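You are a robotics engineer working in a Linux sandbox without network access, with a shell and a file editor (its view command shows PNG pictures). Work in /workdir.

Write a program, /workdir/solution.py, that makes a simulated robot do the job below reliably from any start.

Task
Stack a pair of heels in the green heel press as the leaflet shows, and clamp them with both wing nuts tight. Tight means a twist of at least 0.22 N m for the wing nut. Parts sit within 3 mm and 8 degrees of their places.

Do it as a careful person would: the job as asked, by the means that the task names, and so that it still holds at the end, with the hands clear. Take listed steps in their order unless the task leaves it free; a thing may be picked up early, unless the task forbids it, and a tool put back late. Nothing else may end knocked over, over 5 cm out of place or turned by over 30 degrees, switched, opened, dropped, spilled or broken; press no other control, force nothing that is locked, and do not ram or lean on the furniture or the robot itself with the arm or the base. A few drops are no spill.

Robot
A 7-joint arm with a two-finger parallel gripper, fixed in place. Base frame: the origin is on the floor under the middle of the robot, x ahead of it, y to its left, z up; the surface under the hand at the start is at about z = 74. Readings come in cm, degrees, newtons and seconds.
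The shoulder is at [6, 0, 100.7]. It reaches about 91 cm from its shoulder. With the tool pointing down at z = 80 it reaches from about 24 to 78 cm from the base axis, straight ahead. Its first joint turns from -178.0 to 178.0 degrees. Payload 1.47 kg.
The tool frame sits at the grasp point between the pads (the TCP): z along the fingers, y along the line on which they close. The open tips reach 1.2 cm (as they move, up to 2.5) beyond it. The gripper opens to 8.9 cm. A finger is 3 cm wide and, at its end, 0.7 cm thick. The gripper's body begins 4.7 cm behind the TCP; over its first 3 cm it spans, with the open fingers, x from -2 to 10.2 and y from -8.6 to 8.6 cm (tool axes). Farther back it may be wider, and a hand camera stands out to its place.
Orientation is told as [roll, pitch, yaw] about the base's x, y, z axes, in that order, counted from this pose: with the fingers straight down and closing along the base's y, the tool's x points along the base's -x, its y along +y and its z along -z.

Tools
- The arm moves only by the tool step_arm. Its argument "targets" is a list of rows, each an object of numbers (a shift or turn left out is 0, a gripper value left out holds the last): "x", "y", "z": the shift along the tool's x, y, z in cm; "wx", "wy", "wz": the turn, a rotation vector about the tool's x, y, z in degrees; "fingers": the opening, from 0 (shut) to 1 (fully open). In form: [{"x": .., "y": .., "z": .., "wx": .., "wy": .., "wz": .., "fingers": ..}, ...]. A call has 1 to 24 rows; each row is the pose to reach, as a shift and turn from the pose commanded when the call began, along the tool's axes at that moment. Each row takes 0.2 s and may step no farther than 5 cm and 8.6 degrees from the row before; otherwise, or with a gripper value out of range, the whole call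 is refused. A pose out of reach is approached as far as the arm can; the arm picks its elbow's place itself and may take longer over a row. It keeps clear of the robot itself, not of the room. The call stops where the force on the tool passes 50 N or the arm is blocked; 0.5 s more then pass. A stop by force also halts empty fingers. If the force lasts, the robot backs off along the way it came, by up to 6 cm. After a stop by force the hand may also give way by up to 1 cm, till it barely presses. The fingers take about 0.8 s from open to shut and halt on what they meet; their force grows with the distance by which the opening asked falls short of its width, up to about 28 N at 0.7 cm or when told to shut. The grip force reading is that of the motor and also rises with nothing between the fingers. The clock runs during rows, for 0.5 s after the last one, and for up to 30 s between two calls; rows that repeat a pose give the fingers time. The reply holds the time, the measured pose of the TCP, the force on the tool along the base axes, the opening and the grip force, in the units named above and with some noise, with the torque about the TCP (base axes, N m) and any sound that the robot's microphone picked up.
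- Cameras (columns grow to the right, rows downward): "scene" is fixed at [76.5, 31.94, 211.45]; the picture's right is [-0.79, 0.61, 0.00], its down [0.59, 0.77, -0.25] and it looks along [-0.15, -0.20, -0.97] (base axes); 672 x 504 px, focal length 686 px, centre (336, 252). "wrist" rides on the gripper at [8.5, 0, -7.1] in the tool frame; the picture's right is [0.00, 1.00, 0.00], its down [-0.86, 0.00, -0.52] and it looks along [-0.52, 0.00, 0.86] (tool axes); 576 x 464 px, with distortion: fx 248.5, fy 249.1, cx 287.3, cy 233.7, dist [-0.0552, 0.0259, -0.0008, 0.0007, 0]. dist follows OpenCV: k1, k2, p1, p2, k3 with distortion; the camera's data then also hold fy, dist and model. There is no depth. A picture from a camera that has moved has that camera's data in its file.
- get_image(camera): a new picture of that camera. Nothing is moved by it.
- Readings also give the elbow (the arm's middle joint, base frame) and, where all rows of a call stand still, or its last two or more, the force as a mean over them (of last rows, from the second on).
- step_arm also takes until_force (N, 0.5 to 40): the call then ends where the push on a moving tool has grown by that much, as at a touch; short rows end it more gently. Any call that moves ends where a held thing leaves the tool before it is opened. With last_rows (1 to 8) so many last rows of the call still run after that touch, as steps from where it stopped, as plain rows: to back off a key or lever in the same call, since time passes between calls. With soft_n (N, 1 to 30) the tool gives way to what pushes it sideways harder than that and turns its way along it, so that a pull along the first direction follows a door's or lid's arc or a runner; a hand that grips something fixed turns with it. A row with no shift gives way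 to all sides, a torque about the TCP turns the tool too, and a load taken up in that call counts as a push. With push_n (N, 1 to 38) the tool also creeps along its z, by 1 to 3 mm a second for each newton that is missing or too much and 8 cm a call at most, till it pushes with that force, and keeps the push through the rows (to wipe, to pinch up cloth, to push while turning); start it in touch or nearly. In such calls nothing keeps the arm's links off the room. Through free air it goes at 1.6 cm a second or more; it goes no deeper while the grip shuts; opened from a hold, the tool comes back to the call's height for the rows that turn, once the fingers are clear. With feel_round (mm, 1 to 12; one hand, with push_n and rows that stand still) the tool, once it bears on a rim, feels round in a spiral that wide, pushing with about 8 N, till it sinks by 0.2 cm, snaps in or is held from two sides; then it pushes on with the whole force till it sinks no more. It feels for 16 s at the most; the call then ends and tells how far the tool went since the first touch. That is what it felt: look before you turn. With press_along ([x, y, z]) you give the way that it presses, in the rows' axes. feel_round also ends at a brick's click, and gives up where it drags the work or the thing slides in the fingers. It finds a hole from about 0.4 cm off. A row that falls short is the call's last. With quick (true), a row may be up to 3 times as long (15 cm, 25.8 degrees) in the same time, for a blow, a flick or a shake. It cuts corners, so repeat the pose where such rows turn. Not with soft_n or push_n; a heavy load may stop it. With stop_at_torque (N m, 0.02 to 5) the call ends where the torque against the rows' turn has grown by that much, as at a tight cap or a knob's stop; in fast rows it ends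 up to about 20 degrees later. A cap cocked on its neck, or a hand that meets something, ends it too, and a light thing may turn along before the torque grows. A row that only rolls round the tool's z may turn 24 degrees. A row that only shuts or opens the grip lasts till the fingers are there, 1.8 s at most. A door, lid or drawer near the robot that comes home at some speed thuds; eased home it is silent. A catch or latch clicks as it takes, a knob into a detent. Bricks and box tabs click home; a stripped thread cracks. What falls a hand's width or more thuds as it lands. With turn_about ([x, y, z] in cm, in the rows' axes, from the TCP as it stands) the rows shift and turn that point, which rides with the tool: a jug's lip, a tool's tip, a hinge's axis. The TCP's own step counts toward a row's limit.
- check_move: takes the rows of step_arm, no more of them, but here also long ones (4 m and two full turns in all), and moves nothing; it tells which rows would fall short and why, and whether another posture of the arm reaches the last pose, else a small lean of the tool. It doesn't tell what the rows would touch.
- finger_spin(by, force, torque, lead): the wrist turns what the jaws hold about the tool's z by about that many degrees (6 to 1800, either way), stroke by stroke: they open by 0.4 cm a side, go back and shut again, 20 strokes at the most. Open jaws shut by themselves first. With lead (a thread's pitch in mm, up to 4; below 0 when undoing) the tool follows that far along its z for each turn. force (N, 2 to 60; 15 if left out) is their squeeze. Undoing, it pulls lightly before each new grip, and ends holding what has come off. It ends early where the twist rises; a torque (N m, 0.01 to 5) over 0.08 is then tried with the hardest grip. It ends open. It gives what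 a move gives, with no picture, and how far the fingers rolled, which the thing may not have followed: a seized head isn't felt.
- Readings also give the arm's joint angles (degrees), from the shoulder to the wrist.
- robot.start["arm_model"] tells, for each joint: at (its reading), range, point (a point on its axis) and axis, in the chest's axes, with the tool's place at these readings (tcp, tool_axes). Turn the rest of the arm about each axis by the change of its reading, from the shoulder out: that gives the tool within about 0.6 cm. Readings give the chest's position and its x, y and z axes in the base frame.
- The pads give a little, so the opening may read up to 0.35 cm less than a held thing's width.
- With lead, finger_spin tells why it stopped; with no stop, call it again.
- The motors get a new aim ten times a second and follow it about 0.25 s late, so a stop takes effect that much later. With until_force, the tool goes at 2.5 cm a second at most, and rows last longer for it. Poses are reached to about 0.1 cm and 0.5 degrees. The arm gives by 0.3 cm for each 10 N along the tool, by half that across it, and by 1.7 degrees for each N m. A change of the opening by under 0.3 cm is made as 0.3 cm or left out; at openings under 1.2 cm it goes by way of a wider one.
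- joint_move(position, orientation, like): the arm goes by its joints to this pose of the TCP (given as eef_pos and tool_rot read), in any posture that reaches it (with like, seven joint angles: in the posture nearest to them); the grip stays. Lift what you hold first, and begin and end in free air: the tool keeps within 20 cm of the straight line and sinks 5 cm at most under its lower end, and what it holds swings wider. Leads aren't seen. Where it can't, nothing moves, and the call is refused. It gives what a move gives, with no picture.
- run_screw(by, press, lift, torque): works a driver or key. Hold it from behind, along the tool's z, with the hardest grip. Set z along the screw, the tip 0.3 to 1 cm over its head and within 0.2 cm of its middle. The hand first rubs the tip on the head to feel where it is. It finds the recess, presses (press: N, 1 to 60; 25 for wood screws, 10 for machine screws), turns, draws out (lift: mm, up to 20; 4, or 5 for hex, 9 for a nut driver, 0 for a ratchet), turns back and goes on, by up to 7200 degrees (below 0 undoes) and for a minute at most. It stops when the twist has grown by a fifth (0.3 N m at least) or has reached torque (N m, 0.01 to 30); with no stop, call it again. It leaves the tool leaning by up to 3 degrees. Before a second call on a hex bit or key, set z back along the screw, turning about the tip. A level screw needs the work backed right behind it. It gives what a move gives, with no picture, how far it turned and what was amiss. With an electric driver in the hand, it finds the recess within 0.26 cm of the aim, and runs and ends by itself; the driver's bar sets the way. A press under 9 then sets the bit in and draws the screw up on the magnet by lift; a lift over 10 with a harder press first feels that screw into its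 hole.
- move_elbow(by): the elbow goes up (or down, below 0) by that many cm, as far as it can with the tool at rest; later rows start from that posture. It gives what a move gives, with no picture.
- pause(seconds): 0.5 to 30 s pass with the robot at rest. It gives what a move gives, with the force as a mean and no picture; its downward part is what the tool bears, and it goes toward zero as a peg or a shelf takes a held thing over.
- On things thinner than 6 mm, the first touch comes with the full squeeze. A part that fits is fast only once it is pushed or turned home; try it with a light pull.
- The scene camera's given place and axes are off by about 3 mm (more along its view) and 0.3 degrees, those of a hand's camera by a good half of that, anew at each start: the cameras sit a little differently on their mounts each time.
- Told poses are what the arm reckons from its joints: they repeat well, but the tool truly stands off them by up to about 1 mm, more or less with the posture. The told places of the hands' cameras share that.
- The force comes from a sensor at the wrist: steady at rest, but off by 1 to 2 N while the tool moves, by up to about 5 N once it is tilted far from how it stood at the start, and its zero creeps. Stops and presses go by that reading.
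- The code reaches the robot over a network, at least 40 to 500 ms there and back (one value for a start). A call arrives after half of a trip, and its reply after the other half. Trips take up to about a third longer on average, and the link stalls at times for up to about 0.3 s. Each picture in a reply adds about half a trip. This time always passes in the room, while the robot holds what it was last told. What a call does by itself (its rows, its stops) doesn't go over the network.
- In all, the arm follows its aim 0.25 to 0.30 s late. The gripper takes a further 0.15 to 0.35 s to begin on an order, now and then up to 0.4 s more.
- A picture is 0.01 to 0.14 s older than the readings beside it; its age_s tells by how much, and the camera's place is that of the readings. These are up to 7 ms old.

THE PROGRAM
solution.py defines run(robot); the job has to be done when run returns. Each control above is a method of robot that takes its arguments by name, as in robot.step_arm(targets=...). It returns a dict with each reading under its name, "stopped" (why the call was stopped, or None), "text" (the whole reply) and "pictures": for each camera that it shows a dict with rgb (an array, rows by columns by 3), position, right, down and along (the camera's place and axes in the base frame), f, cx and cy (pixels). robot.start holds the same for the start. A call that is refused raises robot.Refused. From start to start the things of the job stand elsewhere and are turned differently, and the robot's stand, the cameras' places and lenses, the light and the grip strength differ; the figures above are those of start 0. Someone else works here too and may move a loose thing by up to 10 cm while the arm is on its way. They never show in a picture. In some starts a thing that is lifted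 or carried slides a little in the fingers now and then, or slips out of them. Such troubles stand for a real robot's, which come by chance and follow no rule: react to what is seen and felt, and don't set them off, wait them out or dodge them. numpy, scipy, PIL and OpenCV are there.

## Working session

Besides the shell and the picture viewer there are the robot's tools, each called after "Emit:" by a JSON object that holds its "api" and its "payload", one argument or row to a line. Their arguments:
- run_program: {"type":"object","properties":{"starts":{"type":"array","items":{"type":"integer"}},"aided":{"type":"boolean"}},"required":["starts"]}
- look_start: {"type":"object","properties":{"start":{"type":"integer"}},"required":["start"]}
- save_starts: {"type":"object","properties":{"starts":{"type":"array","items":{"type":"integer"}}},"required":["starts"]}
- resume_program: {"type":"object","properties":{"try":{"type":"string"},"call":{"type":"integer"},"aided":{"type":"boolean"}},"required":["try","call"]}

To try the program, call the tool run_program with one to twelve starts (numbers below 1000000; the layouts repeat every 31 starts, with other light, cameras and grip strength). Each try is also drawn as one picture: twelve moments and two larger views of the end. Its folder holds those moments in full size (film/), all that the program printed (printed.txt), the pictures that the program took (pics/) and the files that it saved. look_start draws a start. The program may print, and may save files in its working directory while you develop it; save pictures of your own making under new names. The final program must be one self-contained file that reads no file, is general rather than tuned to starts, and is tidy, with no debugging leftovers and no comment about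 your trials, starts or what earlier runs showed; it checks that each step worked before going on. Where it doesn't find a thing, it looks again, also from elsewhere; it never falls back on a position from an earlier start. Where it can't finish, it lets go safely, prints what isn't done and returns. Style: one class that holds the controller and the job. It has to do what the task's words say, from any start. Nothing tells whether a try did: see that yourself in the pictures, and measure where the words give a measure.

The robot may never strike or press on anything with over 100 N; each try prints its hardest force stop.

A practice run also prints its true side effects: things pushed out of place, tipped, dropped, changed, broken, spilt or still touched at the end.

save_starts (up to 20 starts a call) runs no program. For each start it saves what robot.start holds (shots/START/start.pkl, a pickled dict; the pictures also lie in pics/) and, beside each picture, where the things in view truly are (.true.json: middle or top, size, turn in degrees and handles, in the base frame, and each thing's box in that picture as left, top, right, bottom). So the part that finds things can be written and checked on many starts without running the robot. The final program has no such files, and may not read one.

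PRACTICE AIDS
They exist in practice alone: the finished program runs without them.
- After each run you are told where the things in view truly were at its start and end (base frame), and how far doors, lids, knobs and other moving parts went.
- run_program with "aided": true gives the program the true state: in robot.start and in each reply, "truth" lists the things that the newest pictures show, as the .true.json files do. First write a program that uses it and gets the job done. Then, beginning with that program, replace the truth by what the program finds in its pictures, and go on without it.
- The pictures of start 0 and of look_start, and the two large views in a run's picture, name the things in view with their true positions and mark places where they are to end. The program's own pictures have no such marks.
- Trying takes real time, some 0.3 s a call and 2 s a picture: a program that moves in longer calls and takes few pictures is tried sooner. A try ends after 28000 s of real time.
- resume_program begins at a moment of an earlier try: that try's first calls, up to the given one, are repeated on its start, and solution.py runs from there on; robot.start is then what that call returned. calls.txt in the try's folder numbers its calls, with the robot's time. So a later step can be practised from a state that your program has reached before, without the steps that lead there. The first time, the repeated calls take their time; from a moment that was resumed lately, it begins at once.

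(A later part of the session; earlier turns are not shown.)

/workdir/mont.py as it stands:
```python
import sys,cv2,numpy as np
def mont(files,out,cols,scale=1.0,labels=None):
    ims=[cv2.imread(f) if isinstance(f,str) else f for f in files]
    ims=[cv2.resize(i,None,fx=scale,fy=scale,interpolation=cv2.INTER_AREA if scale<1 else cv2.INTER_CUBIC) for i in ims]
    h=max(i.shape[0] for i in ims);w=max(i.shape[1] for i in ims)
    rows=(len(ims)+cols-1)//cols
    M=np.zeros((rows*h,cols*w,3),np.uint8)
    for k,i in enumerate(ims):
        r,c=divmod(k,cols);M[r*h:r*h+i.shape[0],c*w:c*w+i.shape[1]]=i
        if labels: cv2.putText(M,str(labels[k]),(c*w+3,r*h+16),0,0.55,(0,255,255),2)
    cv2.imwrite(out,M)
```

```bash
cd /workdir && cat src/b_models.py && ls runs/049_start205 | head -30 && cat runs/049_start205/printed.txt | head; grep -n "" runs/049_start205/log.txt | sed -n '/FETCH tan lift at call 193/,/FETCH wooden caul at call 285/p' | cut -c1-210 | head -130
```

```text
# ------------------------------------------------------------------------------ parts

LAYERS = ("dark lift", "pale lift", "oxblood lift", "tan lift", "rubber top piece")
CAUL, BAR, NUT = "wooden caul", "pressure bar", "wing nut"
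PRESS, RACK, LEAFLET = "heel press", "bar rest", "leaflet"
WANTED = {**dict.fromkeys(LAYERS, 2), CAUL: 1, BAR: 1, NUT: 2}

LAYER_THICKNESS = 0.8
BREAST_Y = -2.3
PLATE_TOP, PIN_TOP, BAR_TOP, STUD_TOP = 1.6, 5.6, 7.6, 8.7
HEEL_X, HEEL_Y, STUD_X = 4.0, -0.12, 10.5
RACK_TOP, RACK_AHEAD = 1.2, 3.3
HUB_RADIUS, HUB_HEIGHT, WING_SPAN, THREAD_PITCH = 0.8, 1.25, 4.4, 0.125
WING = np.array([[0.75, 0.25], [1.2, 0.35], [2.2, 1.25], [2.15, 2.05], [1.92, 2.3],
                 [1.5, 2.3], [1.2, 2.12], [0.7, 1.35]])

STEP, HOLE, LINE = 0, 1, 2


def trace(corners, spacing, style=STEP, facing=UP):
    """Samples along a closed polygon: point, tangent, the way it must be seen from, style.

    With facing None a sample is seen from outside the polygon, which runs anticlockwise.
    """
    sides = np.roll(corners, -1, 0) - corners
    ends = np.cumsum(np.linalg.norm(sides, axis=1))
    count = max(int(ends[-1] / spacing), 8)
    along = (np.arange(count) + 0.5) * ends[-1] / count
    side = np.searchsorted(ends, along)
    tangents = unit(sides)[side]
    points = corners[side] + sides[side] - tangents * (ends[side] - along)[:, None]
    faces = np.cross(tangents, UP) if facing is None else np.tile(facing, (count, 1))
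    return np.c_[points, tangents, faces, np.full(count, style)]


def slab(outline, thickness, holes, hole_radius, spacing, colour):
    """A flat part with holes. Its frame lies in its underside, midway between the holes."""
    top = trace(level(outline, thickness), spacing)
    rims = [trace(level(circle(at, hole_radius, 48), height), 0.13, HOLE, facing)
            for at, (height, facing) in product(holes, ((thickness, UP), (0, -UP)))]
    edges = np.concatenate([top, trace(level(outline, 0), 2 * spacing, facing=None)] + rims)
    return SimpleNamespace(outline=outline, thickness=thickness, top=top, edges=edges,
                           colour=np.array(colour), pieces=[prism(outline, 0, thickness)],
                           skin=prism(top[::2, :2], 0, thickness))


def heel_outline(width, length, breast=BREAST_Y):
    radius = width / 2
    return np.r_[[[-0.945 * radius, breast], [0.945 * radius, breast]],
                 arc((0, breast + length - radius), radius, 0, 180, 19)]


def heel_layer(width, length, colour):
    model = slab(heel_outline(width, length), LAYER_THICKNESS, [(0, -1.1), (0, 1.1)],
                 0.22, 0.3, colour)
    model.width, model.length = width, length
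    return model


def clamp_bar(width, thickness, colour):
    model = slab(rectangle(12, width / 2), thickness, [(-STUD_X, 0), (STUD_X, 0)],
                 0.46, 0.5, colour)
    model.width = width
    return model


def wing_nut():
    """Its frame lies in the foot of the hub: z along the bore, x along the wings."""
    wing = prism(WING, -0.17, 0.17)[:, [0, 2, 1]]
    hub, bore = circle((0, 0), HUB_RADIUS, 24), circle((0, 0), 0.4, 48)
    rims = [trace(level(bore, HUB_HEIGHT), 0.15, HOLE), trace(level(bore, 0), 0.15, HOLE, -UP),
            trace(level(hub, 0), 0.25, facing=-UP)]
    blade = trace(level(WING, 0), 0.3)[:, [0, 2, 1]]
    return SimpleNamespace(pieces=[prism(hub, 0, HUB_HEIGHT), wing, wing * (-1, 1, 1)],
                           edges=np.concatenate(rims),
                           skin=np.r_[prism(hub[::2], 0, HUB_HEIGHT), blade, blade * (-1, 1, 1)])


def heel_press():
    plate = np.concatenate([arc((x, y), 1.2, first, first + 90, 4) for x, y, first in (
        (11.7, 3.8, 0), (-11.7, 3.8, 90), (-11.7, -3.35, 180), (11.7, -3.35, 270))])
    lines = [trace(level(heel_outline(6.12, 6.12, -2.58) + (x, 0), PLATE_TOP + 0.04), 0.3, LINE)
             for x in (-HEEL_X, HEEL_X)]
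    screws = [trace(level(circle(at, 0.38, 48), PLATE_TOP + 0.06), 0.2)
              for at in product((-11.51, 11.51), (-3.32, 3.7))]
    studs = [prism(circle((x, 0), 0.42, 8), 0, STUD_TOP) for x in (-STUD_X, STUD_X)]
    pins = [box((x - 0.2, x + 0.2), (-1.45, 1.2), (0, PIN_TOP)) for x in (-HEEL_X, HEEL_X)]
    return SimpleNamespace(edges=np.concatenate(lines + screws),
                           pieces=[prism(plate, 0, PLATE_TOP)] + studs + pins)


def bar_rest():
    rails = [rectangle(0.6, 4.8) + (x, 0) for x in (-7, 7)]
    return SimpleNamespace(
        edges=np.concatenate([trace(level(rail, RACK_TOP), 0.4) for rail in rails]),
        pieces=[prism(rail, 0, RACK_TOP) for rail in rails] + [prism(rectangle(7, 0.9), 0, 0.4)])


def leaflet():
    """A card on a stand. Its frame lies under the middle of the lower edge; it leans along y."""
    face = np.array([[-21, 0, 0.7], [21, 0, 0.7], [21, 15.0, 26.7], [-21, 15.0, 26.7]])
    return SimpleNamespace(edges=trace(face, 1.5, facing=np.array([0, -0.866, 0.5])),
                           pieces=[np.r_[face, box((-21, 21), (0, 19.3), (0,))]])


MODELS = {
    "dark lift": heel_layer(5.8, 5.8, (-0.54, 0.14, -0.11)),
    "pale lift": heel_layer(5.4, 5.5, (0.37, -0.03, -0.04)),
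    "oxblood lift": heel_layer(5.0, 5.2, (-0.44, 0.56, -0.21)),
    "tan lift": heel_layer(4.6, 4.9, (-0.06, 0.27, 0.30)),
    "rubber top piece": heel_layer(4.3, 4.7, (-0.9, -0.18, -0.29)),
    CAUL: clamp_bar(3.6, 1.2, (0.4, 0.06, 0.05)),
    BAR: clamp_bar(2.0, 0.8, (0.4, -0.14, -0.24)),
    NUT: wing_nut(),
    PRESS: heel_press(),
    RACK: bar_rest(),
    LEAFLET: leaflet(),
}


bare.png
c0004.pkl
c0006.pkl
c0008.pkl
c0010.pkl
c0012.pkl
c0014.pkl
c0016.pkl
c0018.pkl
c0020.pkl
c0022.pkl
c0030.pkl
c0035.pkl
c0041.pkl
c0045.pkl
c0053.pkl
c0057.pkl
c0064.pkl
c0067.pkl
c0075.pkl
c0079.pkl
c0086.pkl
c0089.pkl
c0097.pkl
c0103.pkl
c0105.pkl
c0113.pkl
c0117.pkl
c0119.pkl
c0126.pkl
Trying again: the tan lift slipped out of the fingers.
230:FETCH tan lift at call 193 cpu 40
231:      #194 join   t351 [34.32, -15.95, 83.68] [0.2, 12.0, -159.9] F[-0.5, 0.0, 0.3] T[0.01, -0.05, 0.01] w6.19  q [-31 -19  -2 163  18  30 -68] dq 2
232:      #195 picture
233:  grasp tan lift (34.29 -15.89 74.00 y-160.1 t0.0) tool y20 lean 12 span 4.9 open 6.4 cost 1 final True 
234:      #196 step (3, {'x': -0.71, 'y': 0.07, 'z': 3.41, 'wx': 0.16, 'wz': 0.21, 'fingers': 0.72})  t353 [34.32, -15.99, 80.19] [-0.1, 12.0, -160.3] F[0.0, 0.2, 0.5] T[-0.02, 0.03, 0.0] w6.52 
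235:      #197 step (1, {'fingers': 0.72})  t354 [34.32, -16.0, 80.2] [-0.1, 12.0, -160.3] F[-0.3, 0.1, 0.3] T[0.0, -0.02, 0.0] w6.52 
236:      #198 step (10, {'x': -0.64, 'y': 0.04, 'z': 3.14, 'wx': -0.06, 'wz': -0.19}) {'until_force': 4} t357 [34.42, -16.07, 77.02] [-0.1, 12.0, -159.8] F[-0.1, -0.1, 0.3] T[0.0, 0.0, 0.02] w6.52 
237:      #199 step (12, {'x': -0.26, 'z': 1.21}) {'until_force': 4} t359 [34.44, -16.13, 76.34] [0.0, 12.0, -159.8] F[-1.3, 0.2, 5.0] T[0.09, 0.08, -0.01] w6.12 stopped in row 9: the force on the tool changed 
238:      #200 step (2, {'x': 0.05, 'y': -0.13, 'z': -0.41, 'wx': -0.06, 'wz': 0.3})  t360 [34.29, -15.93, 76.62] [0.0, 12.0, -160.2] F[-0.2, -0.1, 0.3] T[0.01, -0.02, 0.01] w6.41 
239:      #201 step (1, {'fingers': 0.0})  t362 [34.3, -15.94, 76.64] [0.0, 12.0, -160.2] F[-0.2, 0.1, 0.5] T[-0.01, -0.01, 0.0] w4.91 
240:      #202 step (5, {'x': 0.94, 'z': -4.4})  t364 [34.31, -15.92, 81.19] [0.0, 12.0, -160.2] F[-0.3, 0.0, -0.2] T[0.0, -0.03, 0.0] w4.91 
241:      #203 picture
242:    grip tan lift [-0.59 -0.06  2.6 ] up [ 0.18  0.   -0.98] x [-0.98  0.01 -0.18] shift 0.14 final True agree 0.88 
243:      #204 join   t366 [56.12, -1.69, 84.26] [-0.8, 11.0, -108.1] F[-0.6, 5.8, -0.4] T[-0.54, -0.04, -0.03] w2.32 the held thing left the tool; the commanded pose is now the measured o q [ -5  15   0 121  1
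244:      #205 step (1, {'fingers': 0.61})  t368 [56.04, -3.01, 84.4] [-0.2, 10.4, -109.6] F[-0.1, 0.0, 0.4] T[0.0, 0.0, 0.02] w5.36 
245:MISHAP the tan lift slipped out of the fingers
246:      #206 step (5, {'x': 0.9, 'z': -4.92})  t369 [56.04, -3.01, 89.43] [-0.2, 10.4, -109.6] F[-0.2, 0.0, 0.1] T[-0.01, -0.01, 0.01] w5.36 
247:      #207 picture
248:      #208 join   t377 [54.76, -7.44, 91.26] [0.0, 0.0, 74.6] F[-0.5, 0.1, 0.3] T[0.0, -0.05, 0.01] w5.36  q [  1   8 -10 117   2  55  96] dq 4
249:      #209 step (1, {'fingers': 1.0})  t378 [54.76, -7.42, 91.29] [0.0, 0.0, 74.6] F[-0.2, 0.1, 0.3] T[0.0, -0.02, 0.01] w8.84 
250:      #210 picture
251:      #211 join   t382 [57.82, -7.16, 91.3] [0.1, 0.0, 114.8] F[0.0, 0.3, 0.4] T[-0.04, 0.01, 0.0] w8.84  q [ -2  13  -6 110   2  57  56] dq 4
252:      #212 step (1, {'fingers': 1.0})  t383 [57.8, -7.15, 91.3] [0.1, 0.0, 114.7] F[0.0, 0.1, 0.3] T[0.0, 0.01, 0.01] w8.84 
253:      #213 picture
254:      #214 join   t388 [60.0, -1.22, 91.27] [0.1, -0.3, -155.4] F[0.3, 0.2, 0.2] T[-0.01, 0.05, 0.01] w8.84  q [  1  16  -2 105   0  59 -26] dq 2
255:      #215 step (1, {'fingers': 1.0})  t388 [60.0, -1.23, 91.29] [0.1, -0.3, -155.5] F[0.2, 0.2, 0.2] T[-0.01, 0.05, 0.01] w8.84 
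256:      #216 picture
257:      #217 join   t394 [54.06, 0.92, 91.28] [0.1, 0.0, -65.4] F[0.0, 0.1, 0.1] T[0.0, 0.01, 0.0] w8.84  q [   2    5   -1  120    0   55 -114] dq 5
258:      #218 step (1, {'fingers': 1.0})  t395 [54.09, 0.92, 91.27] [0.1, 0.0, -65.5] F[-0.2, 0.2, 0.2] T[-0.01, -0.01, 0.01] w8.84 
259:      #219 picture
260:FETCH tan lift at call 219 cpu 54
261:      #220 join   t403 [52.11, -9.88, 83.42] [0.0, -0.1, 61.2] F[-0.1, 0.1, 0.4] T[0.0, 0.01, 0.01] w8.84  q [-14  11   2 127   0  42 107] dq 4
262:      #221 picture
263:  grasp tan lift (52.04 -9.77 74.00 y-117.0 t0.0) tool y-117 lean 0 span 4.9 open 6.4 cost -10 final True 
264:      #222 step (3, {'x': -0.06, 'y': -0.03, 'z': 3.5, 'wy': 0.1, 'wz': -1.81, 'fingers': 0.72})  t406 [52.18, -9.86, 79.89] [0.2, 0.1, 62.9] F[-0.1, 0.1, 0.4] T[-0.01, 0.03, 0.0] w6.35 
265:      #223 step (1, {'fingers': 0.72})  t407 [52.17, -9.87, 79.91] [0.2, 0.1, 62.9] F[0.1, 0.2, 0.1] T[-0.02, 0.05, 0.0] w6.35 
266:      #224 step (9, {'x': -0.03, 'z': 3.19, 'wx': 0.2, 'wy': -0.1, 'wz': -0.11}) {'until_force': 4} t409 [52.11, -9.85, 76.72] [-0.2, 0.1, 62.9] F[0.0, 0.2, 0.2] T[-0.02, 0.03, 0.0] w6.35 
267:      #225 step (11, {'z': 1.17}) {'until_force': 4} t412 [52.17, -9.86, 76.01] [-0.1, 0.1, 62.9] F[-0.4, 0.4, 1.2] T[-0.02, 0.04, 0.01] w6.35 stopped in row 10: the force on the tool changed by as much as 
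268:      #226 step (2, {'z': -0.38, 'wx': -0.1, 'wy': -0.1, 'wz': -0.11})  t413 [52.2, -9.74, 76.32] [-0.2, 0.1, 62.9] F[0.1, 0.1, 0.4] T[-0.02, 0.03, 0.0] w6.35 
269:      #227 step (1, {'fingers': 0.0})  t415 [52.21, -9.75, 76.32] [-0.2, 0.1, 63.1] F[0.2, 0.0, 0.2] T[-0.01, 0.05, 0.0] w4.91 
270:      #228 step (4, {'z': -4.5})  t416 [52.16, -9.84, 80.9] [-0.2, 0.1, 63.1] F[0.0, 0.4, 0.3] T[-0.06, 0.01, 0.01] w4.91 
271:      #229 picture
272:    grip tan lift [0.01 0.1  2.38] up [-0.01 -0.01 -1.  ] x [ 1.   -0.   -0.01] shift 0.10 final True agree 0.85 
273:      #230 join   t418 [52.12, -9.87, 84.88] [-0.2, 0.1, 63.1] F[0.1, 0.3, 0.0] T[-0.03, 0.03, 0.01] w4.91  q [-12  10   0 126   0  44 105] dq 0
274:      #231 join   t419 [61.45, 5.97, 84.0] [-0.5, -0.6, 89.8] F[0.1, 0.3, 0.0] T[-0.05, 0.03, 0.0] w4.91  q [  6  25   0 106   1  49  96] dq 1
275:      #232 step (2, {'z': 1.19, 'wx': -0.14, 'wy': -0.04, 'wz': -0.03})  t420 [61.48, 5.95, 82.85] [-0.5, -0.6, 89.7] F[-0.2, 0.3, 0.1] T[-0.05, -0.01, 0.01] w4.91 
276:      #233 picture
277:    grip tan lift [0.05 0.16 2.37] up [-0.02 -0.01 -1.  ] x [ 1.    0.   -0.02] shift 0.08 final True agree 0.86 
278:      #234 step (2, {'x': -0.05, 'y': -0.03, 'z': 0.5, 'wx': 0.18, 'wy': -0.31, 'wz': -0.23})  t421 [61.5, 6.04, 82.34] [-0.7, -1.1, 90.2] F[-0.2, 0.2, 0.4] T[-0.03, -0.02, 0.01] w4.91 
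279:      #235 step (14, {'x': 0.05, 'z': 1.04, 'wy': 0.2, 'wz': 0.26}) {'until_force': 3} t425 [61.5, 6.03, 81.29] [-0.5, -0.6, 89.7] F[-0.1, 0.3, 0.2] T[-0.02, 0.02, 0.01] w4.91 
280:      #236 step (3, {'z': 0.49}) {'until_force': 14} t426 [61.51, 6.03, 80.86] [-0.5, -0.6, 89.7] F[-0.2, 0.3, 0.3] T[-0.02, -0.01, 0.01] w4.91 
281:      #237 step (12, {'z': 1.06}) {'until_force': 9} t429 [61.55, 6.05, 80.35] [-0.5, -0.6, 89.7] F[-0.2, 0.6, 1.4] T[-0.06, 0.01, 0.01] w4.91 stopped in row 12: the force on the tool changed by as much as 
282:      #238 step (1, {'fingers': 0.7})  t430 [61.55, 6.05, 80.34] [-0.5, -0.6, 89.7] F[-0.1, 0.3, 0.5] T[-0.03, 0.01, 0.01] w6.25 
283:      #239 step (6, {'x': -0.07, 'y': -0.06, 'z': -7.0})  t432 [61.61, 6.07, 87.36] [-0.5, -0.6, 89.7] F[0.1, 0.0, 0.4] T[0.01, 0.04, 0.0] w6.25 
284:      #240 picture
285:FETCH rubber top piece at call 240 cpu 56
286:      #241 join   t434 [67.72, 21.81, 87.48] [0.0, 0.1, 71.5] F[0.1, 0.3, 0.5] T[-0.03, 0.03, 0.01] w6.25  q [ 19  42   1  72  -1  66 128] dq 2
287:      #242 join   t435 [67.65, 21.79, 83.41] [0.1, 0.0, 71.6] F[-0.1, 0.4, 0.3] T[-0.03, 0.0, 0.02] w6.19  q [ 19  44   1  75  -1  61 128] dq 2
288:      #243 picture
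289:  grasp rubber top piece (67.64 21.96 73.99 y-107.8 t0.0) tool y-108 lean 0 span 4.7 open 6.2 cost -10 final True 
290:      #244 step (3, {'x': -0.16, 'z': 3.47, 'wx': 0.1, 'wz': -0.63, 'fingers': 0.7})  t437 [67.7, 21.94, 79.91] [0.0, -0.1, 72.1] F[0.0, 0.3, 0.3] T[-0.04, 0.01, 0.01] w6.25 
291:      #245 step (1, {'fingers': 0.7})  t438 [67.72, 21.94, 79.96] [0.0, -0.1, 72.1] F[-0.2, 0.5, 0.5] T[-0.07, -0.01, 0.01] w6.25 
292:      #246 step (10, {'y': 0.04, 'z': 3.22, 'wy': 0.1, 'wz': -0.13}) {'until_force': 4} t441 [67.68, 21.96, 76.78] [0.0, -0.1, 72.1] F[0.0, 0.3, 0.3] T[-0.03, 0.0, 0.0] w6.19 
293:      #247 step (12, {'z': 1.21}) {'until_force': 4} t444 [67.73, 21.96, 76.03] [0.0, 0.0, 72.1] F[0.3, 0.6, 0.9] T[-0.08, 0.06, 0.02] w6.25 stopped in row 11: the force on the tool changed by as much as wa
294:      #248 step (2, {'x': 0.03, 'y': 0.04, 'z': -0.37, 'wz': -0.13})  t445 [67.67, 21.94, 76.35] [0.0, -0.1, 72.1] F[0.1, 0.6, 0.2] T[-0.08, 0.04, 0.01] w6.25 
295:      #249 step (1, {'fingers': 0.0})  t447 [67.68, 21.94, 76.37] [0.0, -0.1, 72.3] F[0.0, 0.2, 0.4] T[-0.03, 0.04, 0.01] w4.52 
296:      #250 step (4, {'z': -4.5})  t448 [67.61, 21.95, 80.91] [0.0, -0.1, 72.3] F[-0.5, 0.5, 0.1] T[-0.05, -0.06, 0.01] w4.52 
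297:      #251 picture
298:    grip rubber top piece [-0.12  0.02  2.51] up [-0.02 -0.01 -1.  ] x [ 1.   -0.   -0.02] shift 0.16 final True agree 0.82 
299:      #252 join   t450 [67.55, 22.03, 84.82] [0.0, -0.1, 72.3] F[-0.1, 0.3, -0.2] T[-0.04, 0.01, 0.0] w4.52  q [ 18  43   2  75  -1  62 128] dq 2
300:      #253 join   t453 [61.45, -2.13, 92.15] [-0.1, -0.8, 89.9] F[0.1, 0.5, 0.0] T[-0.07, 0.03, 0.01] w4.52  q [ -2  18   0 101   1  61  87] dq 1
301:      #254 join   t454 [61.41, -2.15, 84.14] [-0.3, -0.8, 89.8] F[-0.3, -0.1, -0.2] T[0.03, -0.03, 0.01] w4.52  q [ -2  24  -1 107   1  49  87] dq 1
302:      #255 step (2, {'x': 0.02, 'y': 0.04, 'z': 1.2, 'wx': 0.09, 'wy': -0.07, 'wz': 0.05})  t455 [61.34, -2.08, 82.9] [-0.3, -0.8, 89.9] F[0.0, 0.3, 0.1] T[-0.03, 0.01, 0.0] w4.52 
303:      #256 picture
304:    grip rubber top piece [-0.62  0.02  3.01] up [ 0.07 -0.   -1.  ] x [ 1.   -0.02  0.07] shift 0.86 final True agree 0.72 
305:      #257 step (2, {'x': 0.31, 'y': -0.05, 'z': -0.58, 'wx': -0.23, 'wy': 5.06, 'wz': 1.02})  t456 [61.41, -2.45, 83.51] [-0.2, 4.0, 88.8] F[0.3, 0.5, 0.2] T[-0.06, 0.06, 0.02] w4.52 
306:      #258 picture
307:    grip rubber top piece [-0.54 -0.02  2.98] up [ 0.07 -0.   -1.  ] x [ 1.   -0.01  0.07] shift 0.11 final True agree 0.71 
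308:      #259 step (2, {'x': -0.17, 'y': 0.07, 'z': 0.51, 'wx': -0.11, 'wy': 0.24, 'wz': -0.34})  t458 [61.39, -2.33, 82.93] [0.0, 4.4, 88.8] F[-0.2, 0.4, 0.3] T[-0.04, 0.0, 0.01] w4.52 
309:      #260 step (14, {'x': -0.09, 'y': 0.04, 'z': 0.98, 'wx': 0.09, 'wy': -0.16, 'wz': -0.34}) {'until_force': 3} t461 [61.36, -2.3, 82.03] [0.0, 4.4, 89.3] F[0.0, 0.2, 0.0] T[-0.02, 0.02, 0.02] w4.52 
310:      #261 step (1, {'fingers': 0.65})  t462 [61.36, -2.32, 82.04] [-0.3, 4.0, 89.3] F[0.1, 0.2, 0.0] T[-0.01, 0.03, 0.01] w5.83 
311:      #262 step (6, {'x': 0.49, 'y': -0.04, 'z': -6.98})  t464 [61.34, -2.29, 88.97] [-0.3, 4.0, 89.3] F[0.1, 0.2, 0.4] T[-0.02, 0.04, 0.0] w5.83 
312:      #263 picture
313:FETCH rubber top piece at call 263 cpu 57
314:      #264 join   t468 [58.17, 21.97, 87.38] [0.2, -0.2, -110.8] F[0.1, 0.3, 0.1] T[-0.03, 0.03, 0.01] w5.83  q [ 18  24   5 102  -3  55 -44] dq 1
315:      #265 join   t469 [58.2, 21.86, 83.4] [-0.2, 0.0, -110.9] F[-0.2, 0.5, 0.3] T[-0.07, -0.01, 0.01] w5.83  q [ 18  27   5 104  -3  50 -44] dq 1
316:      #266 picture
317:  grasp rubber top piece (58.32 21.78 73.99 y69.7 t0.0) tool y70 lean 0 span 4.7 open 6.2 cost -10 final True 
318:      #267 step (3, {'x': -0.03, 'y': 0.11, 'z': 3.46, 'wx': -0.2, 'wz': -0.62, 'fingers': 0.7})  t472 [58.23, 21.77, 79.94] [0.0, 0.1, -110.4] F[0.2, 0.1, 0.2] T[-0.01, 0.05, 0.01] w6.16 
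319:      #268 step (1, {'fingers': 0.7})  t473 [58.23, 21.78, 79.97] [0.0, 0.1, -110.3] F[0.0, 0.4, 0.4] T[-0.04, 0.01, 0.01] w6.16 
320:      #269 step (10, {'x': 0.03, 'y': 0.04, 'z': 3.23, 'wy': -0.1}) {'until_force': 4} t476 [58.3, 21.79, 76.71] [0.0, 0.1, -110.3] F[0.1, 0.5, 0.3] T[-0.06, 0.04, 0.01] w6.16 
321:      #270 step (11, {'z': 1.12}) {'until_force': 4} t478 [58.34, 21.83, 76.06] [0.0, 0.0, -110.4] F[0.0, 0.5, 0.9] T[-0.08, 0.04, 0.01] w6.16 stopped in row 10: the force on the tool changed by as much as 
322:      #271 step (2, {'x': -0.05, 'y': -0.05, 'z': -0.35, 'wz': -0.12})  t479 [58.29, 21.82, 76.37] [0.0, 0.1, -110.3] F[0.3, 0.5, 0.3] T[-0.06, 0.07, 0.0] w6.16 
323:      #272 step (1, {'fingers': 0.0})  t481 [58.28, 21.8, 76.45] [0.0, 0.1, -110.1] F[-0.2, -0.6, 2.3] T[-0.01, 0.09, 0.03] w4.52 
324:      #273 step (5, {'z': -4.5})  t483 [58.24, 21.81, 80.9] [0.1, 0.1, -110.2] F[0.0, 0.2, 0.0] T[-0.02, 0.03, 0.01] w4.52 
325:      #274 picture
326:    grip rubber top piece [-0.02  0.13  2.33] up [-0.05 -0.01 -1.  ] x [ 1.    0.01 -0.05] shift 0.26 final True agree 0.71 
327:      #275 join   t484 [58.19, 21.86, 84.82] [0.1, 0.1, -110.2] F[0.4, 0.4, 0.1] T[-0.05, 0.06, 0.02] w4.52  q [ 18  26   6 103  -3  51 -45] dq 0
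328:      #276 join   t488 [61.51, 5.89, 91.95] [-0.6, -2.3, 90.7] F[-0.1, 0.1, 0.4] T[0.0, 0.02, 0.0] w4.52  q [  8  19  -4 101   4  60  92] dq 3
329:      #277 join   t490 [61.48, 5.89, 84.0] [-0.4, -2.7, 90.3] F[0.0, 0.5, 0.1] T[-0.06, 0.03, 0.01] w4.52  q [  4  25   1 106   3  48  93] dq 0
330:      #278 step (2, {'x': 0.07, 'z': 1.24, 'wx': 0.16, 'wy': 0.11, 'wz': -0.12})  t491 [61.52, 5.83, 82.78] [-0.8, -2.5, 90.3] F[0.0, 0.5, -0.3] T[-0.07, 0.02, 0.01] w4.52 
331:      #279 picture
332:    grip rubber top piece [0.01 0.08 2.38] up [-0.03 -0.01 -1.  ] x [ 1.    0.   -0.03] shift 0.11 final True agree 0.75 
333:      #280 step (2, {'x': -0.08, 'y': 0.09, 'z': 0.42, 'wx': -0.03, 'wy': 0.63, 'wz': 0.34})  t492 [61.43, 5.96, 82.31] [-0.6, -2.0, 90.3] F[-0.1, 0.3, 0.0] T[-0.02, 0.0, 0.0] w4.52 
334:      #281 step (14, {'x': 0.07, 'z': 0.99, 'wx': 0.17, 'wy': 0.13, 'wz': 0.34}) {'until_force': 3} t495 [61.43, 5.92, 81.81] [-0.7, -2.0, 90.1] F[-0.2, 0.2, 0.6] T[-0.01, 0.08, 0.02] w4.52 stopped in row 1
335:      #282 step (3, {}) {'push_n': 6, 'feel_round': 3, 'press_along': [0.0348994967025011, 0.01220955856843065, 0.9993162421423343]} t502 [61.32, 5.93, 81.28] [-1.5, -2.0, 90.3] F[0.4, 0.7, 1.7] T[-0.05, 0.
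336:  feel [-0.12, 0.0, 0.04] dz -0.53 stopped in row 3: it sank and bears again, or is held from t
337:      #283 step (1, {'fingers': 0.67})  t503 [61.28, 5.9, 81.23] [-1.4, -2.0, 90.3] F[0.1, 0.4, 0.5] T[-0.04, 0.04, 0.01] w5.99 
338:      #284 step (6, {'x': -0.24, 'y': -0.17, 'z': -6.99})  t505 [61.26, 5.91, 88.23] [-1.5, -2.0, 90.3] F[0.3, 0.4, 0.4] T[-0.05, 0.07, 0.01] w6.05 
339:      #285 picture
340:FETCH wooden caul at call 285 cpu 60
```

```bash
cd /workdir && cat t9.py && cat dv.py && python3 t9.py 049_start205 221 229 251 256 258 263 && echo ok
```

```text
import sys
from dv import *
run=sys.argv[1]; ims=[]
for n in sys.argv[2:]:
    v,P=cview(f'runs/{run}/c{int(n):04d}.pkl'); tool=frame(P['tR'],P['tp'])
    items=list(P['loose'])+list(P['stacked'])
    if P['held']: items.append((P['held'][0],tool@P['held'][1])); c=(tool@P['held'][1])[:3,3]
    else:
        near=sorted(P['loose']+P['stacked'][-1:],key=lambda it:np.linalg.norm(it[1][:3,3]-carry(tool,(0,0,6))))
        c=near[0][1][:3,3]
    ims.append(draw(v,items,2.2,(c,90),False)); cv2.putText(ims[-1],n,(5,20),0,.6,(0,255,255),2)
while len(ims)%3: ims.append(ims[0]*0)
cv2.imwrite('v/a.png',np.vstack([np.hstack(ims[i:i+3]) for i in range(0,len(ims),3)]))
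import pickle,cv2,numpy as np,json,glob,time
from mont import mont
import lib
from lib import *
np.set_printoptions(suppress=True,precision=2,linewidth=200)
def load(f): return pickle.load(open(f,'rb'))
def oldview(f):
    P=load(f); return make_view(P,None,frame(P['tR'],P['tp']),P['grip'])
def draw(view,items,scale=1.5,crop=None,mask=True):
    im=np.clip(255*(view.rgb/255)**.75,0,255).astype(np.uint8)[:,:,::-1].copy()
    if mask:
        e=cv2.morphologyEx(view.usable,cv2.MORPH_GRADIENT,np.ones((2,2))); im[e>0]=(255,0,255)
    x0=y0=0
    if crop is not None:
        c=project(view,np.array(crop[0],float)); r=crop[1]; x0,y0=int(c[0]-r),int(c[1]-r)
        im=cv2.warpAffine(im,np.float32([[1,0,-x0],[0,1,-y0]]),(2*r,2*r))
    im=cv2.resize(im,None,fx=scale,fy=scale,interpolation=cv2.INTER_CUBIC)
    for it in items:
        kind,pose=it[:2]
        e=visible_edges(view,kind,pose); px=(project(view,carry(pose,e[:,:3]))-(x0,y0)+.5)*scale-.5
        for p in px: cv2.circle(im,tuple(np.round(p*16).astype(int).tolist()),10,(0,255,0),-1,cv2.LINE_AA,4)
        if len(it)>2: cv2.putText(im,it[2],tuple(px.mean(0).astype(int).tolist()),0,.45,(0,255,255),1)
    return im
def start_views(n):
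    d=load(f'shots/{n}/start.pkl'); tool=frame(Rotation.from_euler('xyz',d['tool_rot'],degrees=True).as_matrix(),d['eef_pos'])@TOOL_DOWN
    return make_view(d['pictures']['scene']),make_view(d['pictures']['wrist'],None,tool,d['grip_width'])
def truth(n):
    out={}
    for c in('wrist','scene'):
        j=json.load(open(f'shots/{n}/pics/000_{c}.true.json'))
        for t in [v for v in j.values() if isinstance(v,list)][0]: out[(t['name'],tuple(t['centre']))]=t
    return list(out.values())
def views(n,run=9):
    return {t:oldview(f'runs/{run:03d}_start{n}/{t}.pkl') for t in 'p0 p1 p2 p3 p4 s0 s1 s2 s3'.split()}
def calib(n,V):
    P=load(f'runs/009_start{n}/P.pkl')
    sc=[]
    for Q in(P,P@turn(Z,180)):
        Q=fit([V['p0']],PRESS,Q,(1,1,.1,0,0,3),reaches=(9,7,5,3.5,2.5,2)); sc.append((support(V['p0'],PRESS,Q)[0],Q))
    Q=max(sc,key=lambda a:a[0])[1]
    vs=[V[f'p{i}'] for i in range(5)]
    Q=fit(vs,PRESS,Q,(.5,.5,.3,0,0,1),reaches=(6,4,3,2.5,2,2),mount_spread=(.2,.2,.3,.25,.25,.25))
    m=inverse(vs[0].told)@vs[0].eye
    for v in V.values(): v.eye=v.told@m
    return Q,m,[s for s,_ in sc]
def truth_run(n,run=9):
    out={}
    for f in sorted(glob.glob(f'runs/{run:03d}_start{n}/*.pkl')):
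        P=load(f)
        if isinstance(P,dict):
            for t in P.get('truth') or []: out[(t['name'],tuple(t['centre']))]=t
    return list(out.values())
import os
def cached(n):
    f=f'v/cal{n}.pkl'; V=views(n)
    if not os.path.exists(f):
        Q,m,_=calib(n,V); pickle.dump((Q,m,spot_leaflets([start_views(n)[0],V['p0'],V['s0'],V['s3']],Q)),open(f,'wb'))
    Q,m,Ls=load(f)
    for v in V.values():
        v.eye=v.told@m
        for L in Ls: hide(v,carry(L,MODELS[LEAFLET].pieces[0]))
        for p in MODELS[PRESS].pieces[:3]: hide(v,carry(Q,p))
    return V,Q,Ls,truth_run(n)
def centre_of(k,p):
    if k==NUT: return carry(p,(0,0,1.15))
    m=MODELS[k]; return carry(p,(0,BREAST_Y+m.length/2 if k in LAYERS else 0,m.thickness/2))
def cview(f):
    P=load(f); P['rgb']=cv2.imdecode(P['rgb'],1); return make_view(P,P['mount'],frame(P['tR'],P['tp']),P['grip']),P
def job_from(f):
    j=HeelPressJob.__new__(HeelPressJob); j.chance=np.random.default_rng(0); vars(j).update(load(f)); j.clutter=getattr(j,'clutter',j.bare<-1); [setattr(p,'fallen',getattr(p,'fallen',False)) for p in j.loose]; return j
def PS(p): return '(%.2f %.2f %.2f y%.1f t%.1f)'%(*p[:3,3],heading(p),tilt(p))
ok
```

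```bash
cd /workdir && cat src/c_vision.py
```

```text
# ----------------------------------------------------------------------------- vision

TO_TONES = np.array([[1 / 3, 1, 0], [1 / 3, -1, 1], [1 / 3, 0, -1]], np.float32)


def make_view(picture, mount=None, tool=None, opening=None):
    """A picture with its camera. For the wrist camera the gripper's own image is masked.

    `tones` holds the logarithms of brightness, of red over green and of green over blue,
    each counted from that of the bench.
    """
    rgb = np.asarray(picture["rgb"], np.float32)
    axes = np.c_[picture["right"], picture["down"], picture["along"]]
    told = frame(Rotation.from_matrix(axes).as_matrix(), picture["position"])
    view = SimpleNamespace(
        rgb=rgb, tones=np.log(rgb + 8) @ TO_TONES, told=told, in_front=None,
        eye=told if mount is None else told @ mount,
        focal=np.array([picture["f"], picture.get("fy") or picture["f"]]),
        centre=np.array([picture["cx"], picture["cy"]]),
        lens=np.zeros(5) if picture.get("dist") is None else np.array(picture["dist"]),
        usable=np.zeros(rgb.shape[:2], np.uint8))
    view.usable[2:-2, 2:-2] = 1
    if tool is not None:
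        view.usable[int(project(view, carry(tool, [2.0, 0, -4.7]))[1]) - 22:] = 0
        for piece in finger_pieces(opening):
            hide(view, carry(tool, piece))
    view.tones -= bench_tones(view)
    return view


def bench_tones(view):
    """The usual tones of the wooden bench in a picture."""
    tones = cv2.blur(view.tones, (5, 5))[::4, ::4][view.usable[::4, ::4] > 0]
    usual = np.array([np.median(tones[:, 0]), 0.15, 0.27])
    for spread, share in ((0.13, 75), (0.09, 75), (0.06, 50), (0.05, 50)):
        wooden = (abs(tones - usual) < (0.45 if share == 50 else 2, spread, spread)).all(1)
        if wooden.sum() > 50:
            usual = np.r_[np.percentile(tones[wooden, 0], share), np.median(tones[wooden, 1:], 0)]
    return usual.astype(np.float32)


def project(view, points):
    local = (points - view.eye[:3, 3]) @ view.eye[:3, :3]
    depth = np.maximum(local[..., 2], 0.5)
    x, y = np.clip(local[..., 0] / depth, -3, 3), np.clip(local[..., 1] / depth, -3, 3)
    k1, k2, p1, p2, k3 = view.lens
    r2 = x * x + y * y
    gain = 1 + r2 * (k1 + r2 * (k2 + r2 * k3))
    bent = np.stack([x * gain + 2 * p1 * x * y + p2 * (r2 + 2 * x * x),
                     y * gain + p1 * (r2 + 2 * y * y) + 2 * p2 * x * y], -1)
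    return bent * view.focal + view.centre


def hide(view, points):
    """Mark the image of a convex body as not to be used."""
    few = points[::len(points) // 13 + 1]
    points = np.r_[points, np.linspace(few[None], few[:, None], 9).reshape(-1, 3)]
    local = carry(inverse(view.eye), points)
    points = points[np.linalg.norm(local[:, :2], axis=1) < 2.8 * local[:, 2]]
    if len(points) > 2:
        hull = cv2.convexHull(project(view, points).round().astype(np.int32))
        cv2.fillConvexPoly(view.usable, hull, 0)
        cv2.polylines(view.usable, [hull], True, 0, 5)


def hide_thing(view, kind, pose, margin=0.0):
    for piece in MODELS[kind].pieces:
        points = carry(pose, piece)
        hide(view, points + margin * unit((points - points.mean(0)) * (1, 1, 0)))


def copy(view, in_front=None):
    """The same view with a mask of its own, and with the solids that may hide what is sought."""
    return SimpleNamespace(**{**vars(view), "usable": view.usable.copy(), "in_front": in_front})


def sample(image, pixels, how=cv2.INTER_LINEAR):
    """Image values at an array of pixel positions; zero outside the image."""
    pixels = np.asarray(pixels, np.float32)
    rows = pixels.reshape(-1, pixels.shape[-2], 2)
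    return cv2.remap(image, rows, None, how).reshape(pixels.shape[:-1] + image.shape[2:])


def in_sight(view, points):
    seen = sample(view.usable, project(view, points), cv2.INTER_NEAREST) > 0
    if view.in_front is not None:
        rays = points + np.multiply.outer((0.6, 1.3, 2.2, 3.4), unit(view.eye[:3, 3] - points))
        seen &= (gaps(rays.reshape(-1, 3), view.in_front) > 0).reshape(4, -1).all(0)
    return seen


def plan_view(view, centre, half, cell):
    """The picture as seen from straight above, on the level plane through `centre`."""
    count = int(round(half / cell))
    steps = np.arange(-count, count + 1) * cell
    points = np.asarray(centre) + np.stack(np.broadcast_arrays(steps, steps[:, None], 0.0), -1)
    pixels = project(view, points)
    per_cell = cell * view.focal[0] / (view.eye[2, 3] - centre[2])
    tones = cv2.GaussianBlur(view.tones, (0, 0), max(0.4 * per_cell, 0.4))
    return sample(tones, pixels), sample(view.usable, pixels, cv2.INTER_NEAREST) > 0, points


def silhouette(pieces, eye):
    """Samples along the outline of a group of convex pieces, as seen from `eye`."""
    ahead = unit(-eye)
    side = unit(np.cross(ahead, UP + (0.13, 0.07, 0)))
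    axes = np.c_[side, np.cross(side, ahead), ahead]

    def flatten(points):
        local = (points - eye) @ axes
        return local[:, :2] / local[:, 2:] * np.linalg.norm(eye)

    hulls = [ConvexHull(flatten(piece)) for piece in pieces]
    rims = []
    for piece, hull in zip(pieces, hulls):
        rim = trace(piece[hull.vertices], 0.15, facing=-ahead)
        for other in hulls:
            if other is not hull:
                depth = flatten(rim[:, :3]) @ other.equations[:, :2].T + other.equations[:, 2]
                rim = rim[depth.max(1) > 0.06]
        rims.append(rim)
    return np.concatenate(rims)


def visible_edges(view, kind, pose):
    """The edge samples of a thing that face the camera, in the thing's own frame."""
    model = MODELS[kind]
    eye = carry(inverse(pose), view.eye[:3, 3])
    facing = (unit(eye - model.edges[:, :3]) * model.edges[:, 6:9]).sum(1)
    if kind == NUT:
        return np.r_[silhouette(model.pieces, eye), model.edges[facing > 0.4]]
    if view.in_front is not None:
        holes = model.edges[(facing > 0.3) & (model.edges[:, 9] == HOLE)]
        return np.r_[silhouette(model.pieces, eye)[::2], holes]
    return model.edges[facing > 0.1]


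def find_edges(view, points, tangents, styles, reach):
    """Search across each predicted edge: its pixel normal, the offset found and the contrast."""
    pixels = project(view, points)
    along = unit(project(view, points + 0.02 * tangents) - pixels)
    normals = np.c_[-along[:, 1], along[:, 0]]
    steps = np.arange(-np.ceil(reach) - 2, np.ceil(reach) + 2.1, 0.5)
    lines = pixels[:, None] + steps[:, None] * normals[:, None]
    colours = sum(sample(view.rgb, lines + k * along[:, None]) for k in (-0.8, 0, 0.8)) / 3
    scale = colours.mean((1, 2))[:, None] + 25
    rise = colours[:, 5:-3] - colours[:, 3:-5]
    grey = colours.mean(2)
    contrast = np.sqrt(rise.mean(2) ** 2 + 6 * rise.var(2))
    contrast = np.where(styles[:, None] == HOLE, rise.mean(2), contrast)
    ridge = grey[:, 4:-4] - (grey[:, :-8] + grey[:, 8:]) / 2
    contrast = np.where(styles[:, None] == LINE, ridge, contrast) / scale
    steps = steps[4:-4]
    before, here, after = contrast[:, :-2], contrast[:, 1:-1], contrast[:, 2:]
    peaks = np.where((here >= before) & (here > after), np.maximum(here, 0), 0)
    best = (np.sqrt(peaks) * np.exp(-(steps[1:-1] / reach) ** 2)).argmax(1)
    pick = np.arange(len(best)), best
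    bulge = np.minimum(before[pick] + after[pick] - 2 * here[pick], -1e-9)
    offsets = steps[1:-1][best] + np.clip(0.25 * (before[pick] - after[pick]) / bulge, -0.3, 0.3)
    return normals, offsets, peaks[pick]


def measure_edges(view, kind, pose, reach):
    """Edge points in sight, their offsets, contrasts, pixels per cm of shift and styles."""
    edges = visible_edges(view, kind, pose)
    edges = edges[in_sight(view, carry(pose, edges[:, :3]))] if len(edges) else edges
    if len(edges) < 8:
        return None
    points = carry(pose, edges[:, :3])
    normals, offsets, contrast = find_edges(view, points, edges[:, 3:6] @ pose[:3, :3].T,
                                            edges[:, 9], reach)
    moved = project(view, points[:, None] + 0.01 * np.eye(3)) - project(view, points)[:, None]
    return points, offsets, contrast, np.einsum("nij,nj->ni", moved, normals) * 100, edges[:, 9]


def fit(views, kind, pose, spread, axes=np.eye(3), reaches=(5, 3.5, 2.5, 2, 2), mount_spread=None):
    """Move a thing's pose until its edges lie on those in the pictures.

    `spread` tells how far each shift and turn, along `axes`, may be off beforehand.
    With `mount_spread` the camera's place on the wrist is fitted too and set in the views.
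    """
    spreads = np.r_[spread, np.zeros(6) if mount_spread is None else mount_spread] + 1e-5
    values = np.zeros(12)
    pivot = frame(axes, pose[:3, 3])
    if mount_spread is not None:
        values[6:] = untwist(inverse(views[0].told) @ views[0].eye)
    current = pose
    for reach in reaches:
        rows, offsets, weights = [], [], []
        for view in views:
            measured = measure_edges(view, kind, current, reach)
            if measured is None:
                continue
            points, offset, contrast, slope, _ = measured
            about_thing = np.radians(np.cross(points - current[:3, 3], slope))
            about_eye = np.radians(np.cross(points - view.eye[:3, 3], slope))
            rows.append(np.c_[slope @ axes, about_thing @ axes,
                              -slope @ view.eye[:3, :3], -about_eye @ view.eye[:3, :3]])
            offsets.append(offset)
            weights.append(contrast ** 2 / (contrast ** 2 + 0.06 ** 2))
        if not rows:
            break
        rows, offsets, weights = map(np.concatenate, (rows, offsets, weights))
        step = np.zeros(12)
        for tolerance in (reach, reach / 2, reach / 4, reach / 5):
            trust = weights / (1 + ((offsets - rows @ step) / tolerance) ** 2) ** 2
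            step = np.linalg.solve((rows.T * trust) @ rows + np.diag(spreads ** -2),
                                   (rows.T * trust) @ offsets - values / spreads ** 2)
        values += step
        current = pivot @ twist(values[:6]) @ inverse(pivot) @ pose
        if mount_spread is not None:
            for view in views:
                view.eye = view.told @ twist(values[6:])
    return current


def support(view, kind, pose, style=None):
    """The share of a thing's edges in sight that the picture bears out, and the share in sight."""
    measured = measure_edges(view, kind, pose, 2.5)
    if measured is None:
        return 0.0, 0.0
    _, offsets, contrast, _, styles = measured
    agree = np.clip(contrast / 0.05 - 0.3, 0, 1) * np.exp(-offsets ** 2)
    all_styles = visible_edges(view, kind, pose)[:, 9]
    if style is not None:
        agree, all_styles = agree[styles == style], all_styles[all_styles == style]
    return agree.sum() / max(len(agree), 1), len(agree) / max(len(all_styles), 1)


def edge_field(tones, seen):
    """For twelve directions, how clearly an edge runs that way at each cell of a plan view."""
    tones = tones * np.array([1, 1.6, 1.6], np.float32)
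    dx, dy = (cv2.Sobel(tones, cv2.CV_32F, *order, scale=0.125) for order in ((1, 0), (0, 1)))
    xx, yy, xy = (dx * dx).sum(2), (dy * dy).sum(2), (dx * dy).sum(2)
    gain = cv2.erode(seen.astype(np.uint8), np.ones((3, 3))) / (xx + yy + np.float32(0.05 ** 2))
    return [((yy - xx) * np.float32(np.cos(angle)) - xy * np.float32(2 * np.sin(angle))) * gain
            for angle in np.radians(np.arange(0, 360, 30))]


def sweep(field, cell, outlines, margin):
    """Slide outlines (points and tangents) over an edge field: best score and outline per cell."""
    size = field[0].shape[0] - 2 * margin
    best, which = np.full((size, size), -1, np.float32), np.zeros((size, size), int)
    for index, (points, tangents) in enumerate(outlines):
        cells = np.clip(np.round(points[:, :2] / cell).astype(int), -margin, margin) + margin
        ways = np.round(np.degrees(np.arctan2(tangents[:, 1], tangents[:, 0])) / 15).astype(int)
        total = np.zeros((size, size), np.float32)
        for (column, row), way in zip(cells.tolist(), (ways % 12).tolist()):
            total += field[way][row:row + size, column:column + size]
        total /= len(cells)
        which[total > best] = index
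        best = np.maximum(best, total)
    return best, which


def summits(score, least, spacing, count):
    """Rows and columns of the highest local maxima of a score map."""
    top = cv2.dilate(score, np.ones((2 * spacing + 1,) * 2))
    rows, columns = np.nonzero((score >= top) & (score > least))
    return [(rows[i], columns[i]) for i in np.argsort(-score[rows, columns])[:count]]
```

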